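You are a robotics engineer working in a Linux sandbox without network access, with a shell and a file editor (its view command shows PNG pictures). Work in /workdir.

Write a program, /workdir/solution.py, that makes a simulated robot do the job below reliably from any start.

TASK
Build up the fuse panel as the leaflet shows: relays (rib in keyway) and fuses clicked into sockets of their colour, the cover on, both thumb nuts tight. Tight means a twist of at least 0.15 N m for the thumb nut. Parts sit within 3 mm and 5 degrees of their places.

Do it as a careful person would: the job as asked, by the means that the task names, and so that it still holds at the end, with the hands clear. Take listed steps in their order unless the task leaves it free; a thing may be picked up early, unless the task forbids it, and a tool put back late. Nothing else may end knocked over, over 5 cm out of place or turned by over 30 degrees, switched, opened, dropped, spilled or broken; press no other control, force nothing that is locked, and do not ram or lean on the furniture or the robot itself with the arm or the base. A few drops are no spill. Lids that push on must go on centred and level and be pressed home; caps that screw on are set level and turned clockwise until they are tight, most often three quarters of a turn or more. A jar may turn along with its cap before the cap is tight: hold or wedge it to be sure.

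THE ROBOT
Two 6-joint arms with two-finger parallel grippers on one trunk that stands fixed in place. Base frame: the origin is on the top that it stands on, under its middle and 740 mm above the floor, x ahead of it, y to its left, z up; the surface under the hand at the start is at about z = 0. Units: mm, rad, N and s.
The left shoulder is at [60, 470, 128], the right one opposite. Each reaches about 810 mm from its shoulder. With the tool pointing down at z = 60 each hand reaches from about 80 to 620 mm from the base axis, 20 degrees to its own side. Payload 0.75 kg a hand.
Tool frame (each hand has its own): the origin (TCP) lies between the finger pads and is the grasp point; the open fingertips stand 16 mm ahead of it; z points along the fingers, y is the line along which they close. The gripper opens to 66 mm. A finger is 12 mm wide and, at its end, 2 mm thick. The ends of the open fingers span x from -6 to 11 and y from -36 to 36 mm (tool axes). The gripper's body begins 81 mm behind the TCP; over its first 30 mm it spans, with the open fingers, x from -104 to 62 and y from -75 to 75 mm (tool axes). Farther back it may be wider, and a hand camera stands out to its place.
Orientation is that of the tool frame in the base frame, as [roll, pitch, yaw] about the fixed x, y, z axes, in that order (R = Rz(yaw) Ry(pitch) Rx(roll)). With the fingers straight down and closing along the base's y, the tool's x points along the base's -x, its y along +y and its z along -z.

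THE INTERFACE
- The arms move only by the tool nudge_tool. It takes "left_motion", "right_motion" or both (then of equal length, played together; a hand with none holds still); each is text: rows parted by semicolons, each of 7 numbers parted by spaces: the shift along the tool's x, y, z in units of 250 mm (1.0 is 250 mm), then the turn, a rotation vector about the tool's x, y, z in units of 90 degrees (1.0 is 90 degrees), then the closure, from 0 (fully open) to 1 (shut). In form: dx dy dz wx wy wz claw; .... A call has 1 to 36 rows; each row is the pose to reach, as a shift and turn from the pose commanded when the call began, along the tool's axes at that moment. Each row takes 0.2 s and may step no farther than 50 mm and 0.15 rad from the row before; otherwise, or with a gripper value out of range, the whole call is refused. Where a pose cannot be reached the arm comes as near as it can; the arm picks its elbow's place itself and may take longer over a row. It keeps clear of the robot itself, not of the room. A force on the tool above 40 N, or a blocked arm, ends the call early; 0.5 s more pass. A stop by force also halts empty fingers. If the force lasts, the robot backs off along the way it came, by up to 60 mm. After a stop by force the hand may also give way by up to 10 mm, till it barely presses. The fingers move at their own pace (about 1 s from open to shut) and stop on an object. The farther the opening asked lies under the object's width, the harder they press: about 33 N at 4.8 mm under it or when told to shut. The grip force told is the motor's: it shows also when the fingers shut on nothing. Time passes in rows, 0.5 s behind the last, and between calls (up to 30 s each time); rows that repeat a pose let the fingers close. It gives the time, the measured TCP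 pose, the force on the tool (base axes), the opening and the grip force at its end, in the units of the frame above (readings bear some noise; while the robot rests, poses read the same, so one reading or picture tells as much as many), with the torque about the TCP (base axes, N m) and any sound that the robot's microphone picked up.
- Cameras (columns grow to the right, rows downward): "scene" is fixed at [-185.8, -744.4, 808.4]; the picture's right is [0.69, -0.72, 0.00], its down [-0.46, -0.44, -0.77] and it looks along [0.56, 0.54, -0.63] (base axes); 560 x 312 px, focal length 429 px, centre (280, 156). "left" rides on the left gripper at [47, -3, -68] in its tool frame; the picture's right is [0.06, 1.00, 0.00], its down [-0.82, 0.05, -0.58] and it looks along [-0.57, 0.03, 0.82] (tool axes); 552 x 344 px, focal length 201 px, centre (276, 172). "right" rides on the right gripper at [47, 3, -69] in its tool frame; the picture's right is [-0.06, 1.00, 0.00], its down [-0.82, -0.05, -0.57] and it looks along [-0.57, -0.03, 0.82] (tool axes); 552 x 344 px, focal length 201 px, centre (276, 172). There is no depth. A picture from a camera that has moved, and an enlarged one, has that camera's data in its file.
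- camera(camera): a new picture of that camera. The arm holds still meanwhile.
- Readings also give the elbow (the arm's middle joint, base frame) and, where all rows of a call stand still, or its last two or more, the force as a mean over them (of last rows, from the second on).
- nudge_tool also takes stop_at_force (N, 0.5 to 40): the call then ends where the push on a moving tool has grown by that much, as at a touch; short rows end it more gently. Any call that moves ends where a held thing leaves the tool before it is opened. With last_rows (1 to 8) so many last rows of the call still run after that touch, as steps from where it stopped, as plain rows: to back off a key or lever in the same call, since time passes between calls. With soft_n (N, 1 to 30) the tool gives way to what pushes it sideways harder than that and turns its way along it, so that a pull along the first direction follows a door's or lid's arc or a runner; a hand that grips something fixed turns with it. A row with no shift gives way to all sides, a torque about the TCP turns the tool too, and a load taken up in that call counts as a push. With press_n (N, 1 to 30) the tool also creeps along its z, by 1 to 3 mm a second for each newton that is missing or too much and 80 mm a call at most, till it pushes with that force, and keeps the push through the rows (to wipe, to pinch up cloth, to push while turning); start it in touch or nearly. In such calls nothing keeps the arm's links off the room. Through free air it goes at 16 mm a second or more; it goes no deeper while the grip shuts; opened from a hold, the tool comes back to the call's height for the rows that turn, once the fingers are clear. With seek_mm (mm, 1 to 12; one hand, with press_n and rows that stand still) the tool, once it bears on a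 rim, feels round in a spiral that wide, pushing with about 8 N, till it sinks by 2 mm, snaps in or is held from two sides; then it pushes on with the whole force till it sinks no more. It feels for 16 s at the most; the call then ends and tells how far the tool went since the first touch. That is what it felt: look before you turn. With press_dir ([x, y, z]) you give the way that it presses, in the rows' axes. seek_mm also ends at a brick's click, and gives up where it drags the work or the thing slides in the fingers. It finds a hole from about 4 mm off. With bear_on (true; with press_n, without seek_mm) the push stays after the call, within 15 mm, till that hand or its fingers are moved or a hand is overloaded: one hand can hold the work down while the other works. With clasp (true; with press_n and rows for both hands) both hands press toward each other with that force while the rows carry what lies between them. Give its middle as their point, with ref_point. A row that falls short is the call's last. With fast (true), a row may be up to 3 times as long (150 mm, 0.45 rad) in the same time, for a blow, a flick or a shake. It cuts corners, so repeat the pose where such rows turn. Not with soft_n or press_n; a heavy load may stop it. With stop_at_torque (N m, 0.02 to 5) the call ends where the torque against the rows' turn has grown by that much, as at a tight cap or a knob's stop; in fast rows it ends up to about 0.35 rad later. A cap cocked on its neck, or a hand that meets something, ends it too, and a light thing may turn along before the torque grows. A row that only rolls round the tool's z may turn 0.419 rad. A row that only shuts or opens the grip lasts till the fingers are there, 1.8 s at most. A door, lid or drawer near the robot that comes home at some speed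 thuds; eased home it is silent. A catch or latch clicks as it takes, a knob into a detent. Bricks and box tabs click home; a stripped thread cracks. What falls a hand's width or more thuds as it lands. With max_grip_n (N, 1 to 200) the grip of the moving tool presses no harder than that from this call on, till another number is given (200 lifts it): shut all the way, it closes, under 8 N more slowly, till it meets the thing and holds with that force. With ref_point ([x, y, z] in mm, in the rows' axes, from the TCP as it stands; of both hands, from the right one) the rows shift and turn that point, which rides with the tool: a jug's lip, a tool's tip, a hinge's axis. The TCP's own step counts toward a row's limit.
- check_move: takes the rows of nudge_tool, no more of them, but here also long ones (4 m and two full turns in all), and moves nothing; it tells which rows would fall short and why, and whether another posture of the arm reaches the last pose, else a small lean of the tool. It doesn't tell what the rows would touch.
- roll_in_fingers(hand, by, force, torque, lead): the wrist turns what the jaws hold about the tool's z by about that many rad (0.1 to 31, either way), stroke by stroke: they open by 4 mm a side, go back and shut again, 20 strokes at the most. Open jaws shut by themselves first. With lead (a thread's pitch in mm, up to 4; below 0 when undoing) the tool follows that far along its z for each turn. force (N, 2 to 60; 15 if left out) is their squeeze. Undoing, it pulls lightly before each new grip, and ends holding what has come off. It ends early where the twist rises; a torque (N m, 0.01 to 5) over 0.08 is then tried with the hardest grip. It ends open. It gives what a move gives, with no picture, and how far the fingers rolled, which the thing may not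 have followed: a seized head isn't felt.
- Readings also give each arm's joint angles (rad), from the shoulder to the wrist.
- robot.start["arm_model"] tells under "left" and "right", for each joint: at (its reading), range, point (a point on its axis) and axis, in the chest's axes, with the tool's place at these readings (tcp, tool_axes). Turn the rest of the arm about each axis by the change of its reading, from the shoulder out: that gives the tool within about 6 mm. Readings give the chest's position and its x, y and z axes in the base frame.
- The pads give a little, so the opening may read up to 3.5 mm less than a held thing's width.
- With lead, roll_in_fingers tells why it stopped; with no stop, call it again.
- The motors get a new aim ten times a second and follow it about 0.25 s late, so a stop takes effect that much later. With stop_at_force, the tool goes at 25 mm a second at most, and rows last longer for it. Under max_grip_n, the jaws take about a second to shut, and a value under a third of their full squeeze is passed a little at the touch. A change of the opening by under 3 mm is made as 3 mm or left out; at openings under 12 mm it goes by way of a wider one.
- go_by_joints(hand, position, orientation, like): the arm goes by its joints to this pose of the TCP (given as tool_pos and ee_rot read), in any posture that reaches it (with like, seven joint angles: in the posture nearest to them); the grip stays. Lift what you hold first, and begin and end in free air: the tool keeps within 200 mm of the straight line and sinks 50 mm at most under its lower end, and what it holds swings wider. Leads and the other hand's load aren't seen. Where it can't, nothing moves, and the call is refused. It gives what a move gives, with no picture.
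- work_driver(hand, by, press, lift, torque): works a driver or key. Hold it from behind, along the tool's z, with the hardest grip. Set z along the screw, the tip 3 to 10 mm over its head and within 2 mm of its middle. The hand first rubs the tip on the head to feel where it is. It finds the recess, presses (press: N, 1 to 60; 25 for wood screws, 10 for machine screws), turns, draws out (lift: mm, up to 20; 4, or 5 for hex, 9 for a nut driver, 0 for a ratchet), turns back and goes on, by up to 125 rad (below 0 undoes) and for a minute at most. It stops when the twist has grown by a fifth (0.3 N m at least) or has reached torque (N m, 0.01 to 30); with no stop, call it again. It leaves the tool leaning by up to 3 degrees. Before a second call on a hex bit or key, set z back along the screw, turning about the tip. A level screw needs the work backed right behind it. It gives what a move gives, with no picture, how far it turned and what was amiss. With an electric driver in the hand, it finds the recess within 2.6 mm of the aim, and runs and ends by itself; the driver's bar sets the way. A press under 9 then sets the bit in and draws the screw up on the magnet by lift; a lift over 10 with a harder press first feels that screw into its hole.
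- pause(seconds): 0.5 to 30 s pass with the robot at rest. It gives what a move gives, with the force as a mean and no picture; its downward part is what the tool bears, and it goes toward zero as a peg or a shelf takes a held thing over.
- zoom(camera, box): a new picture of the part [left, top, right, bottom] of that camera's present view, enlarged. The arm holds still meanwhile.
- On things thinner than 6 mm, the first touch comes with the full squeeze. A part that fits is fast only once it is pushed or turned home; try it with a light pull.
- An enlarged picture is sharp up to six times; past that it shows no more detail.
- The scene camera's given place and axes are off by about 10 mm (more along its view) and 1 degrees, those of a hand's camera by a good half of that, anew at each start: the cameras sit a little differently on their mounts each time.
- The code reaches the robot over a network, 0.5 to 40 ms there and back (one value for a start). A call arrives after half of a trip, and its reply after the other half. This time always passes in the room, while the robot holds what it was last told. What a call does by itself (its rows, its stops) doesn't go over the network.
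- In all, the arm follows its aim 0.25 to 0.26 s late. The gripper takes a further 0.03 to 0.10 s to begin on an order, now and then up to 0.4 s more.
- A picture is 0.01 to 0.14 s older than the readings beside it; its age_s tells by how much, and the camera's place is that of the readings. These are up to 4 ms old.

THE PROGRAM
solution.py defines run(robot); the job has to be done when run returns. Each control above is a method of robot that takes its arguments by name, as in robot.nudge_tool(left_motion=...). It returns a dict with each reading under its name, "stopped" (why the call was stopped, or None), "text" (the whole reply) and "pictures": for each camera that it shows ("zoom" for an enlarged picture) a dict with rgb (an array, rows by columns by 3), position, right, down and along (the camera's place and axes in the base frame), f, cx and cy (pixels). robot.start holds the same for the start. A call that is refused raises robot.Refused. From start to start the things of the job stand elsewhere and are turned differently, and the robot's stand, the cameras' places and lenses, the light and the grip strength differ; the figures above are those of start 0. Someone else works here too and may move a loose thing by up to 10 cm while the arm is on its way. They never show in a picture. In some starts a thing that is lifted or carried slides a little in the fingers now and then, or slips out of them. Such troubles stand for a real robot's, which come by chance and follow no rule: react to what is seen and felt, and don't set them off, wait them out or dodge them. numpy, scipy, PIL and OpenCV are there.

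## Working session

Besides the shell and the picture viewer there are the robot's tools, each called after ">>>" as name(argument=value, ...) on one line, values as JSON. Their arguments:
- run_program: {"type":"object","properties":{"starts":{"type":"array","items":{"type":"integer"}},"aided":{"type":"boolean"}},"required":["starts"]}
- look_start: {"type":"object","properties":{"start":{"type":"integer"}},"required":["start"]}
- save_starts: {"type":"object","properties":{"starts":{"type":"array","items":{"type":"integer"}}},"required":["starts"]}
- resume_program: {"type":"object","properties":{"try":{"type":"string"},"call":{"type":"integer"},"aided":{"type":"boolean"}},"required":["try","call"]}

Start 0 reads:
time_s: 0.0
left_tool_pos: [329.6, 125.7, 242.1]
left_ee_rot: [3.128, -0.011, 3.138]
left_wrist_force: [0.3, 0.1, -0.5]
left_ft_torque: [-0.04, 0.02, -0.01]
left_width: 66.0
left_grasp_force: 0.0
left_joint angles: [0.906, 0.293, 0.0, 1.131, 0.0, 1.735, 0.902]
left_elbow: [149.1, 357.1, 398.1]
right_tool_pos: [350.0, -228.1, 243.0]
right_ee_rot: [-3.133, -0.009, -3.138]
right_wrist_force: [0.7, -0.1, 0.2]
right_ft_torque: [0.0, 0.03, -0.02]
right_width: 66.0
right_grasp_force: 0.0
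right_joint angles: [0.696, 0.072, 0.0, 1.433, -0.002, 1.651, 0.691]
right_elbow: [122.1, -418.1, 422.9]
chest position: [-0.0, -0.1, 128.0]
chest axes: [[1.0, 0.0, 0.0], [0.0, 1.0, 0.0], [0.0, 0.0, 1.0]]
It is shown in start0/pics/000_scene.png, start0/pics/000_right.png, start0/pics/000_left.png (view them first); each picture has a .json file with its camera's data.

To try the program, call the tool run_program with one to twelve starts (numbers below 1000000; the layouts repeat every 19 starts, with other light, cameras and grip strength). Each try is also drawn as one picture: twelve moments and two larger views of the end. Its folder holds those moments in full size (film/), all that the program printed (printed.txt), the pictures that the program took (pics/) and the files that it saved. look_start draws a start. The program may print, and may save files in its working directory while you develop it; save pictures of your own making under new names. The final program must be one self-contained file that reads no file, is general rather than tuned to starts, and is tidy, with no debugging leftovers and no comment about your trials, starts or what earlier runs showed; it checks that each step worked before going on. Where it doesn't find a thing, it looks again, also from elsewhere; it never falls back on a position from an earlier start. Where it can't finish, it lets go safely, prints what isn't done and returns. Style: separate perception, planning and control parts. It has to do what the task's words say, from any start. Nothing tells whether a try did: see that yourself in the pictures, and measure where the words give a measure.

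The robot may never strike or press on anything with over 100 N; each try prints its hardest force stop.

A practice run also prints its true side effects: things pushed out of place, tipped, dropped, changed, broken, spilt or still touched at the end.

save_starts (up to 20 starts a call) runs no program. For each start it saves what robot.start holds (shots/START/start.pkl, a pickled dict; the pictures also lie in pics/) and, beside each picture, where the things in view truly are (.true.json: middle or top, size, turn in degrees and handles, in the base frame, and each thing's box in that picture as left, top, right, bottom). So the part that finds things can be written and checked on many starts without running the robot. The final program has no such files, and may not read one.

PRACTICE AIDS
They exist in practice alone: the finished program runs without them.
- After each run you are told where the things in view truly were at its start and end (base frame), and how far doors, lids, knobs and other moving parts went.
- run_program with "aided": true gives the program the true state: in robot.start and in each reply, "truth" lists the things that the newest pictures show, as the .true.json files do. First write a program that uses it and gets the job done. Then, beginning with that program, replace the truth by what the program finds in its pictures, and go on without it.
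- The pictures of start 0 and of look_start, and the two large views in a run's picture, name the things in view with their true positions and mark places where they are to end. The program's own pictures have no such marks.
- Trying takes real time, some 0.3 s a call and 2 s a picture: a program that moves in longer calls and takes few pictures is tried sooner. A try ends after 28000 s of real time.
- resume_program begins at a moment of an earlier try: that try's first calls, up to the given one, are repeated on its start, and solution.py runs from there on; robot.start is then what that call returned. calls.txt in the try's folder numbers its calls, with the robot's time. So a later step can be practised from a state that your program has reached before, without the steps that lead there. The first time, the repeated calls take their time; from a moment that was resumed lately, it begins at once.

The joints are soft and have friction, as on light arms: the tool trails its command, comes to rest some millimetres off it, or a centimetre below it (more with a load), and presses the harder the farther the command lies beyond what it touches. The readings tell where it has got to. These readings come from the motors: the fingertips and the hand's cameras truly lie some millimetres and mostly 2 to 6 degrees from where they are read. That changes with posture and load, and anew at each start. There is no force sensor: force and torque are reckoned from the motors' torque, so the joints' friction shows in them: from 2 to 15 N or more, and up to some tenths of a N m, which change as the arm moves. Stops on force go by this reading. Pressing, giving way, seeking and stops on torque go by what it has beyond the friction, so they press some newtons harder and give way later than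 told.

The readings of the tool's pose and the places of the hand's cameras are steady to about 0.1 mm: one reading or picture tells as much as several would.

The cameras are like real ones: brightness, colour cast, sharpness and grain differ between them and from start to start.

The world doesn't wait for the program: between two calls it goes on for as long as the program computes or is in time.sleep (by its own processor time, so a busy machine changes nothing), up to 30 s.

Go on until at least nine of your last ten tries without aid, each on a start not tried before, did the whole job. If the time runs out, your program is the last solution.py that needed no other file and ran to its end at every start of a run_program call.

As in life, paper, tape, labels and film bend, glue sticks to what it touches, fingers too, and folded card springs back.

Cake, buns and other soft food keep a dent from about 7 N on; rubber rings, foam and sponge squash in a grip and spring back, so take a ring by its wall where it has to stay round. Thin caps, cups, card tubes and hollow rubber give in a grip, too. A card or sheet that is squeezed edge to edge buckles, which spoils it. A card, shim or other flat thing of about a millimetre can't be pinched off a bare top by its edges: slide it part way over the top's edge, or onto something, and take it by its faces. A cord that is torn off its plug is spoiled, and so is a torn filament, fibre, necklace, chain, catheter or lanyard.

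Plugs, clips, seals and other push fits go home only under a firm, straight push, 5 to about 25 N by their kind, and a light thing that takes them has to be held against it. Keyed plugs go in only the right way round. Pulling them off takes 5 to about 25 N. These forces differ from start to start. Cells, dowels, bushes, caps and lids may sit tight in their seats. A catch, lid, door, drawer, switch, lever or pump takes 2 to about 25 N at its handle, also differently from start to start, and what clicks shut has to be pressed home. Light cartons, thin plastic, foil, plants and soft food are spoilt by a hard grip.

```bash
cd /workdir; ls -laR . | head -50; cat start0/pics/*.json; nproc; free -g; python3 -c "import numpy, scipy, cv2, PIL, sys; print(sys.version, numpy.__version__, scipy.__version__, cv2.__version__, PIL.__version__)"
```

```text
.:
total 16
drwxr-xr-x  4 agent agent 4096 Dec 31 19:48 .
drwxr-xr-x 22 root  root  4096 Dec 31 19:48 ..
drwxr-xr-x  2 agent agent 4096 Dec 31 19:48 pics
drwxr-xr-x  3 agent agent 4096 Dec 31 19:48 start0

./pics:
total 8
drwxr-xr-x 2 agent agent 4096 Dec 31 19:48 .
drwxr-xr-x 4 agent agent 4096 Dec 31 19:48 ..

./start0:
total 12
drwxr-xr-x 3 agent agent 4096 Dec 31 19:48 .
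drwxr-xr-x 4 agent agent 4096 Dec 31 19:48 ..
drwxr-xr-x 2 agent agent 4096 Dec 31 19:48 pics

./start0/pics:
total 900
drwxr-xr-x 2 agent agent   4096 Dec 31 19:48 .
drwxr-xr-x 3 agent agent   4096 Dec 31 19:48 ..
-rw-r--r-- 1 agent agent    195 Jan  1  1970 000_left.json
-rw-r--r-- 1 agent agent 278388 Jan  1  1970 000_left.png
-rw-r--r-- 1 agent agent    195 Jan  1  1970 000_right.json
-rw-r--r-- 1 agent agent 298996 Jan  1  1970 000_right.png
-rw-r--r-- 1 agent agent    197 Jan  1  1970 000_scene.json
-rw-r--r-- 1 agent agent 320497 Jan  1  1970 000_scene.png
{"position": [283.4, 121.9, 310.5], "right": [-0.0555, 0.9984, 0.0127], "down": [0.8227, 0.0384, 0.5671], "along": [0.5658, 0.0419, -0.8235], "f": 200.8, "cx": 276.0, "cy": 172.0, "age_s": 0.016}{"position": [303.8, -224.6, 312.4], "right": [0.056, 0.9984, -0.0111], "down": [0.8222, -0.0398, 0.5679], "along": [0.5665, -0.041, -0.823], "f": 200.8, "cx": 276.0, "cy": 172.0, "age_s": 0.019}{"position": [-185.8, -744.4, 808.4], "right": [0.6915, -0.7224, 0.0], "down": [-0.4569, -0.4373, -0.7746], "along": [0.5596, 0.5356, -0.6325], "f": 428.6, "cx": 280.0, "cy": 156.0, "age_s": 0.063}2
               total        used        free      shared  buff/cache   available
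Mem:               3           0           3           0           0           3
Swap:              0           0           0
3.13.15 (main, Aug  5 2026, 12:25:43) [GCC 15.3.0] 2.3.5 1.16.1 4.12.0 12.3.0
```

View /workdir/start0/pics/000_scene.png

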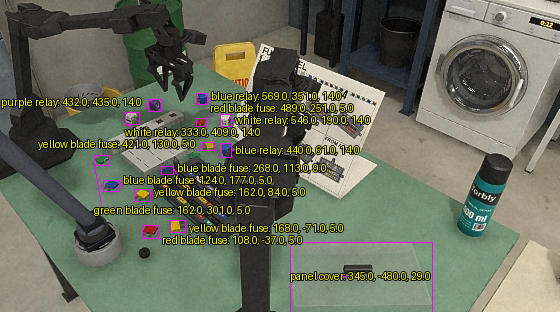

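View /workdir/start0/pics/000_right.png

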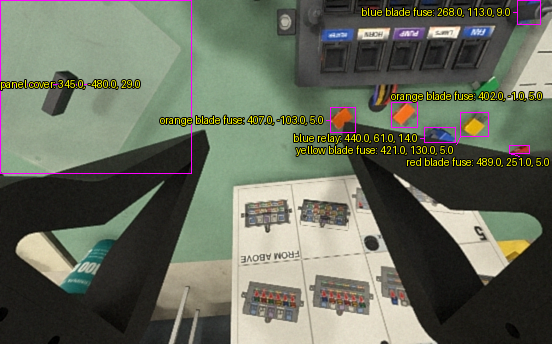

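View /workdir/start0/pics/000_left.png

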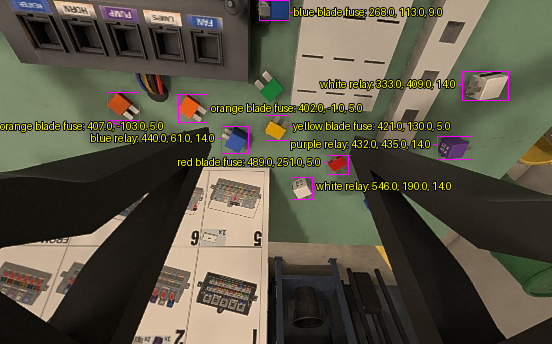

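>>> save_starts(starts=[0,1,2,3,4,5,6,7,8,9,10,11,12,13,14,15,16,17,18])

```text
shots/0: start.pkl, pics/000_scene.true.json, pics/000_right.true.json, pics/000_left.true.json
shots/1: start.pkl, pics/000_scene.true.json, pics/000_right.true.json, pics/000_left.true.json
shots/2: start.pkl, pics/000_scene.true.json, pics/000_right.true.json, pics/000_left.true.json
shots/3: start.pkl, pics/000_scene.true.json, pics/000_right.true.json, pics/000_left.true.json
shots/4: start.pkl, pics/000_scene.true.json, pics/000_right.true.json, pics/000_left.true.json
shots/5: start.pkl, pics/000_scene.true.json, pics/000_right.true.json, pics/000_left.true.json
shots/6: start.pkl, pics/000_scene.true.json, pics/000_right.true.json, pics/000_left.true.json
shots/7: start.pkl, pics/000_scene.true.json, pics/000_right.true.json, pics/000_left.true.json
shots/8: start.pkl, pics/000_scene.true.json, pics/000_right.true.json, pics/000_left.true.json
shots/9: start.pkl, pics/000_scene.true.json, pics/000_right.true.json, pics/000_left.true.json
shots/10: start.pkl, pics/000_scene.true.json, pics/000_right.true.json, pics/000_left.true.json
shots/11: start.pkl, pics/000_scene.true.json, pics/000_right.true.json, pics/000_left.true.json
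shots/12: start.pkl, pics/000_scene.true.json, pics/000_right.true.json, pics/000_left.true.json
shots/13: start.pkl, pics/000_scene.true.json, pics/000_right.true.json, pics/000_left.true.json
shots/14: start.pkl, pics/000_scene.true.json, pics/000_right.true.json, pics/000_left.true.json
shots/15: start.pkl, pics/000_scene.true.json, pics/000_right.true.json, pics/000_left.true.json
shots/16: start.pkl, pics/000_scene.true.json, pics/000_right.true.json, pics/000_left.true.json
shots/17: start.pkl, pics/000_scene.true.json, pics/000_right.true.json, pics/000_left.true.json
shots/18: start.pkl, pics/000_scene.true.json, pics/000_right.true.json, pics/000_left.true.json
```

```bash
cd /workdir; ls -R shots/0; for f in shots/0/pics/*.true.json; do echo $f; cat $f; echo; done; python3 -c "
import pickle
d=pickle.load(open('shots/0/start.pkl','rb'))
for k,v in d.items():
    if k=='pictures':
        for c,p in v.items():
            print(c,{kk:(vv if kk!='rgb' else vv.shape) for kk,vv in p.items()})
    else: print(k,repr(v))
"
```

```text
shots/0:
pics
start.pkl

shots/0/pics:
000_left.json
000_left.png
000_left.true.json
000_right.json
000_right.png
000_right.true.json
000_scene.json
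000_scene.png
000_scene.true.json
shots/0/pics/000_left.true.json
{"time_s": 0.0, "things": [{"name": "panel cover", "centre": [345.0, -480.0, 29.0], "size": [280.0, 158.0, 57.0], "yaw": 135.0, "tilt": 0, "foot_top_z": [0.0, 57.0]}, {"name": "blue relay", "centre": [440.0, 61.0, 14.0], "size": [28.0, 31.0, 36.0], "yaw": -157.0, "tilt": 90, "foot_top_z": [0.0, 28.0], "box": [221, 126, 248, 153]}, {"name": "white relay", "centre": [333.0, 409.0, 14.0], "size": [28.0, 31.0, 36.0], "yaw": -95.0, "tilt": 90, "foot_top_z": [0.0, 28.0], "box": [462, 71, 508, 100]}, {"name": "purple relay", "centre": [432.0, 435.0, 14.0], "size": [28.0, 31.0, 36.0], "yaw": 84.0, "tilt": 90, "foot_top_z": [0.0, 28.0], "box": [437, 136, 471, 159]}, {"name": "white relay", "centre": [546.0, 190.0, 14.0], "size": [28.0, 31.0, 36.0], "yaw": -4.0, "tilt": 90, "foot_top_z": [0.0, 28.0], "box": [291, 177, 312, 199]}, {"name": "blue relay", "centre": [569.0, 351.0, 14.0], "size": [28.0, 31.0, 36.0], "yaw": 121.0, "tilt": 90, "foot_top_z": [0.0, 28.0]}, {"name": "yellow blade fuse", "centre": [421.0, 130.0, 5.0], "size": [29.0, 9.0, 34.0], "yaw": 63.0, "tilt": 90, "foot_top_z": [0.0, 9.0], "box": [265, 115, 289, 140]}, {"name": "red blade fuse", "centre": [489.0, 251.0, 5.0], "size": [29.0, 9.0, 34.0], "yaw": -48.0, "tilt": 90, "foot_top_z": [0.0, 9.0], "box": [327, 155, 348, 174]}, {"name": "yellow blade fuse", "centre": [168.0, -71.0, 5.0], "size": [29.0, 9.0, 34.0], "yaw": -118.0, "tilt": 90, "foot_top_z": [0.0, 9.0]}, {"name": "orange blade fuse", "centre": [402.0, -1.0, 5.0], "size": [29.0, 9.0, 34.0], "yaw": -36.0, "tilt": 90, "foot_top_z": [0.0, 9.0], "box": [178, 94, 207, 122]}, {"name": "blue blade fuse", "centre": [124.0, 177.0, 5.0], "size": [29.0, 9.0, 34.0], "yaw": 108.0, "tilt": 90, "foot_top_z":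 [0.0, 9.0]}, {"name": "orange blade fuse", "centre": [407.0, -103.0, 5.0], "size": [29.0, 9.0, 34.0], "yaw": -48.0, "tilt": 90, "foot_top_z": [0.0, 9.0], "box": [107, 92, 139, 120]}, {"name": "blue blade fuse", "centre": [268.0, 113.0, 9.0], "size": [29.0, 9.0, 34.0], "yaw": -178.0, "tilt": 106, "foot_top_z": [0.0, 18.0], "box": [259, 0, 289, 20]}, {"name": "yellow blade fuse", "centre": [162.0, 84.0, 5.0], "size": [29.0, 9.0, 34.0], "yaw": 104.0, "tilt": 90, "foot_top_z": [0.0, 9.0]}, {"name": "green blade fuse", "centre": [162.0, 301.0, 5.0], "size": [29.0, 9.0, 34.0], "yaw": 10.0, "tilt": 90, "foot_top_z": [0.0, 9.0]}, {"name": "red blade fuse", "centre": [108.0, -37.0, 5.0], "size": [29.0, 9.0, 34.0], "yaw": 121.0, "tilt": 90, "foot_top_z": [0.0, 9.0]}]}
shots/0/pics/000_right.true.json
{"time_s": 0.0, "things": [{"name": "panel cover", "centre": [345.0, -480.0, 29.0], "size": [280.0, 158.0, 57.0], "yaw": 135.0, "tilt": 0, "foot_top_z": [0.0, 57.0], "box": [0, 0, 191, 173]}, {"name": "blue relay", "centre": [440.0, 61.0, 14.0], "size": [28.0, 31.0, 36.0], "yaw": -157.0, "tilt": 90, "foot_top_z": [0.0, 28.0], "box": [424, 127, 455, 142]}, {"name": "white relay", "centre": [333.0, 409.0, 14.0], "size": [28.0, 31.0, 36.0], "yaw": -95.0, "tilt": 90, "foot_top_z": [0.0, 28.0]}, {"name": "purple relay", "centre": [432.0, 435.0, 14.0], "size": [28.0, 31.0, 36.0], "yaw": 84.0, "tilt": 90, "foot_top_z": [0.0, 28.0]}, {"name": "white relay", "centre": [546.0, 190.0, 14.0], "size": [28.0, 31.0, 36.0], "yaw": -4.0, "tilt": 90, "foot_top_z": [0.0, 28.0]}, {"name": "blue relay", "centre": [569.0, 351.0, 14.0], "size": [28.0, 31.0, 36.0], "yaw": 121.0, "tilt": 90, "foot_top_z": [0.0, 28.0]}, {"name": "yellow blade fuse", "centre": [421.0, 130.0, 5.0], "size": [29.0, 9.0, 34.0], "yaw":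 63.0, "tilt": 90, "foot_top_z": [0.0, 9.0], "box": [460, 112, 488, 136]}, {"name": "red blade fuse", "centre": [489.0, 251.0, 5.0], "size": [29.0, 9.0, 34.0], "yaw": -48.0, "tilt": 90, "foot_top_z": [0.0, 9.0], "box": [509, 145, 529, 153]}, {"name": "yellow blade fuse", "centre": [168.0, -71.0, 5.0], "size": [29.0, 9.0, 34.0], "yaw": -118.0, "tilt": 90, "foot_top_z": [0.0, 9.0]}, {"name": "orange blade fuse", "centre": [402.0, -1.0, 5.0], "size": [29.0, 9.0, 34.0], "yaw": -36.0, "tilt": 90, "foot_top_z": [0.0, 9.0], "box": [391, 102, 417, 127]}, {"name": "blue blade fuse", "centre": [124.0, 177.0, 5.0], "size": [29.0, 9.0, 34.0], "yaw": 108.0, "tilt": 90, "foot_top_z": [0.0, 9.0]}, {"name": "orange blade fuse", "centre": [407.0, -103.0, 5.0], "size": [29.0, 9.0, 34.0], "yaw": -48.0, "tilt": 90, "foot_top_z": [0.0, 9.0], "box": [330, 107, 355, 132]}, {"name": "blue blade fuse", "centre": [268.0, 113.0, 9.0], "size": [29.0, 9.0, 34.0], "yaw": -178.0, "tilt": 106, "foot_top_z": [0.0, 18.0], "box": [517, 0, 540, 24]}, {"name": "yellow blade fuse", "centre": [162.0, 84.0, 5.0], "size": [29.0, 9.0, 34.0], "yaw": 104.0, "tilt": 90, "foot_top_z": [0.0, 9.0]}, {"name": "green blade fuse", "centre": [162.0, 301.0, 5.0], "size": [29.0, 9.0, 34.0], "yaw": 10.0, "tilt": 90, "foot_top_z": [0.0, 9.0]}, {"name": "red blade fuse", "centre": [108.0, -37.0, 5.0], "size": [29.0, 9.0, 34.0], "yaw": 121.0, "tilt": 90, "foot_top_z": [0.0, 9.0]}]}
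shots/0/pics/000_scene.true.json
{"time_s": 0.0, "things": [{"name": "panel cover", "centre": [345.0, -480.0, 29.0], "size": [280.0, 158.0, 57.0], "yaw": 135.0, "tilt": 0, "foot_top_z": [0.0, 57.0], "box": [290, 242, 432, 312]}, {"name": "blue relay", "centre": [440.0, 61.0, 14.0], "size": [28.0, 31.0, 36.0], "yaw": -157.0, "tilt": 90, "foot_top_z": [0.0, 28.0], "box": [221, 143, 231, 157]}, {"name": "white relay", "centre": [333.0, 409.0, 14.0], "size": [28.0, 31.0, 36.0], "yaw": -95.0, "tilt": 90, "foot_top_z": [0.0, 28.0], "box": [125, 112, 139, 124]}, {"name": "purple relay", "centre": [432.0, 435.0, 14.0], "size": [28.0, 31.0, 36.0], "yaw": 84.0, "tilt": 90, "foot_top_z": [0.0, 28.0], "box": [148, 99, 161, 111]}, {"name": "white relay", "centre": [546.0, 190.0, 14.0], "size": [28.0, 31.0, 36.0], "yaw": -4.0, "tilt": 90, "foot_top_z": [0.0, 28.0], "box": [220, 114, 231, 126]}, {"name": "blue relay", "centre": [569.0, 351.0, 14.0], "size": [28.0, 31.0, 36.0], "yaw": 121.0, "tilt": 90, "foot_top_z": [0.0, 28.0], "box": [196, 93, 207, 104]}, {"name": "yellow blade fuse", "centre": [421.0, 130.0, 5.0], "size": [29.0, 9.0, 34.0], "yaw": 63.0, "tilt": 90, "foot_top_z": [0.0, 9.0], "box": [202, 142, 214, 150]}, {"name": "red blade fuse", "centre": [489.0, 251.0, 5.0], "size": [29.0, 9.0, 34.0], "yaw": -48.0, "tilt": 90, "foot_top_z": [0.0, 9.0], "box": [196, 118, 206, 126]}, {"name": "yellow blade fuse", "centre": [168.0, -71.0, 5.0], "size": [29.0, 9.0, 34.0], "yaw": -118.0, "tilt": 90, "foot_top_z": [0.0, 9.0], "box": [170, 220, 185, 232]}, {"name": "orange blade fuse", "centre": [402.0, -1.0, 5.0], "size": [29.0, 9.0, 34.0], "yaw": -36.0, "tilt": 90, "foot_top_z": [0.0, 9.0]}, {"name": "blue blade fuse", "centre": [124.0, 177.0, 5.0], "size": [29.0, 9.0, 34.0], "yaw": 108.0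, "tilt": 90, "foot_top_z": [0.0, 9.0], "box": [103, 180, 119, 191]}, {"name": "orange blade fuse", "centre": [407.0, -103.0, 5.0], "size": [29.0, 9.0, 34.0], "yaw": -48.0, "tilt": 90, "foot_top_z": [0.0, 9.0]}, {"name": "blue blade fuse", "centre": [268.0, 113.0, 9.0], "size": [29.0, 9.0, 34.0], "yaw": -178.0, "tilt": 106, "foot_top_z": [0.0, 18.0], "box": [161, 166, 173, 174]}, {"name": "yellow blade fuse", "centre": [162.0, 84.0, 5.0], "size": [29.0, 9.0, 34.0], "yaw": 104.0, "tilt": 90, "foot_top_z": [0.0, 9.0], "box": [134, 189, 150, 201]}, {"name": "green blade fuse", "centre": [162.0, 301.0, 5.0], "size": [29.0, 9.0, 34.0], "yaw": 10.0, "tilt": 90, "foot_top_z": [0.0, 9.0], "box": [94, 155, 109, 165]}, {"name": "red blade fuse", "centre": [108.0, -37.0, 5.0], "size": [29.0, 9.0, 34.0], "yaw": 121.0, "tilt": 90, "foot_top_z": [0.0, 9.0], "box": [142, 225, 158, 238]}]}
stopped None
text 'time_s: 0.0\nleft_tool_pos: [329.6, 125.7, 242.1]\nleft_ee_rot: [3.128, -0.011, 3.138]\nleft_wrist_force: [0.3, 0.1, -0.5]\nleft_ft_torque: [-0.04, 0.02, -0.01]\nleft_width: 66.0\nleft_grasp_force: 0.0\nleft_joint angles: [0.906, 0.293, 0.0, 1.131, 0.0, 1.735, 0.902]\nleft_elbow: [149.1, 357.1, 398.1]\nright_tool_pos: [350.0, -228.1, 243.0]\nright_ee_rot: [-3.133, -0.009, -3.138]\nright_wrist_force: [0.7, -0.1, 0.2]\nright_ft_torque: [0.0, 0.03, -0.02]\nright_width: 66.0\nright_grasp_force: 0.0\nright_joint angles: [0.696, 0.072, 0.0, 1.433, -0.002, 1.651, 0.691]\nright_elbow: [122.1, -418.1, 422.9]\nchest position: [-0.0, -0.1, 128.0]\nchest axes: [[1.0, 0.0, 0.0], [0.0, 1.0, 0.0], [0.0, 0.0, 1.0]]'
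time_s 0.0
left_tool_pos [329.6, 125.7, 242.1]
left_ee_rot [3.128, -0.011, 3.138]
left_wrist_force [0.3, 0.1, -0.5]
left_ft_torque [-0.04, 0.02, -0.01]
left_width 66.0
left_grasp_force 0.0
left_joint angles [0.906, 0.293, 0.0, 1.131, 0.0, 1.735, 0.902]
left_elbow [149.1, 357.1, 398.1]
right_tool_pos [350.0, -228.1, 243.0]
right_ee_rot [-3.133, -0.009, -3.138]
right_wrist_force [0.7, -0.1, 0.2]
right_ft_torque [0.0, 0.03, -0.02]
right_width 66.0
right_grasp_force 0.0
right_joint angles [0.696, 0.072, 0.0, 1.433, -0.002, 1.651, 0.691]
right_elbow [122.1, -418.1, 422.9]
chest position [-0.0, -0.1, 128.0]
chest axes [[1.0, 0.0, 0.0], [0.0, 1.0, 0.0], [0.0, 0.0, 1.0]]
scene {'position': array([-185.8, -744.4,  808.4]), 'right': array([ 0.6915, -0.7224,  0.    ]), 'down': array([-0.4569, -0.4373, -0.7746]), 'along': array([ 0.5596,  0.5356, -0.6325]), 'f': 428.6, 'cx': 280.0, 'cy': 156.0, 'age_s': 0.063, 'rgb': (312, 560, 3)}
right {'position': array([ 303.8, -224.6,  312.4]), 'right': array([ 0.056 ,  0.9984, -0.0111]), 'down': array([ 0.8222, -0.0398,  0.5679]), 'along': array([ 0.5665, -0.041 , -0.823 ]), 'f': 200.8, 'cx': 276.0, 'cy': 172.0, 'age_s': 0.019, 'rgb': (344, 552, 3)}
left {'position': array([283.4, 121.9, 310.5]), 'right': array([-0.0555,  0.9984,  0.0127]), 'down': array([0.8227, 0.0384, 0.5671]), 'along': array([ 0.5658,  0.0419, -0.8235]), 'f': 200.8, 'cx': 276.0, 'cy': 172.0, 'age_s': 0.016, 'rgb': (344, 552, 3)}
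arm_model {'left': {'at': [0.90652, 0.29391, 0.0, 1.13062, 0.00017, 1.73416, 0.90146], 'range': [[-3.05433, 3.05433], [-1.81514, 1.22173], [0.0, 0.0], [0.03491, 3.10669], [-3.05433, 3.05433], [-1.8326, 2.19911], [-3.05433, 3.05433]], 'point': [[60.0, 470.0, -48.0], [60.0, 470.0, 0.0], [60.0, 470.0, 0.0], [148.7, 356.7, 269.9], [270.7, 200.9, 299.1], [331.6, 123.0, 313.7], [330.5, 124.4, 209.0]], 'axis': [[0.0, 0.0, -1.0], [0.7874, 0.6164, 0.0], [0.0, 0.0, 0.0], [0.7874, 0.6164, 0.0], [-0.6098, 0.779, -0.1459], [0.7874, 0.6164, -0.0002], [0.0106, -0.0132, 0.9999]], 'slides': [False, False, False, False, False, False, False], 'tcp': [329.6, 125.6, 114.0], 'tool_axes': [[-0.9999, 0.0043, 0.0098], [0.0044, 0.9999, 0.0132], [-0.0098, 0.0132, -0.9999]]}, 'right': {'at': [0.69586, 0.07173, 0.0, 1.43292, -0.00122, 1.65056, 0.69098], 'range': [[-3.05433, 3.05433], [-1.81514, 1.22173], [0.0, 0.0], [0.03491, 3.10669], [-3.05433, 3.05433], [-1.8326, 2.19911], [-3.05433, 3.05433]], 'point': [[60.0, -470.0, -48.0], [60.0, -470.0, 0.0], [60.0, -470.0, 0.0], [122.1, -418.1, 295.0], [275.2, -290.2, 308.2], [351.8, -226.2, 314.9], [350.8, -227.2, 210.1]], 'axis': [[0.0, 0.0, 1.0], [-0.6411, 0.7675, 0.0], [0.0, 0.0, 0.0], [-0.6411, 0.7675, 0.0], [0.7658, 0.6397, 0.0662], [-0.641, 0.7675, -0.0012], [-0.0096, -0.0095, -0.9999]], 'slides': [False, False, False, False, False, False, False], 'tcp': [350.0, -228.1, 115.1], 'tool_axes': [[-1.0, -0.004, 0.0088], [-0.0041, 0.9999, -0.0095], [-0.0088, -0.0095, -0.9999]]}}
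```

```bash
cd /workdir; mkdir -p tmp; cat > mont.py <<'E'
import sys, pickle, numpy as np, cv2
def load(s): return pickle.load(open(f'/workdir/shots/{s}/start.pkl','rb'))
if __name__=='__main__':
    for g in range(5):
        rows=[]
        for s in range(g*4,min(19,g*4+4)):
            d=load(s); ims=[]
            for c in ['scene','right','left']:
                im=d['pictures'][c]['rgb'][:,:,::-1].copy()
                im=cv2.copyMakeBorder(im,0,344-im.shape[0],0,0,cv2.BORDER_CONSTANT)
                cv2.putText(im,str(s),(5,20),0,0.7,(0,255,255),2)
                ims.append(im)
            rows.append(np.hstack(ims))
        cv2.imwrite(f'tmp/m{g}.png',np.vstack(rows))
E
python3 mont.py
```

```text
(no output)
```

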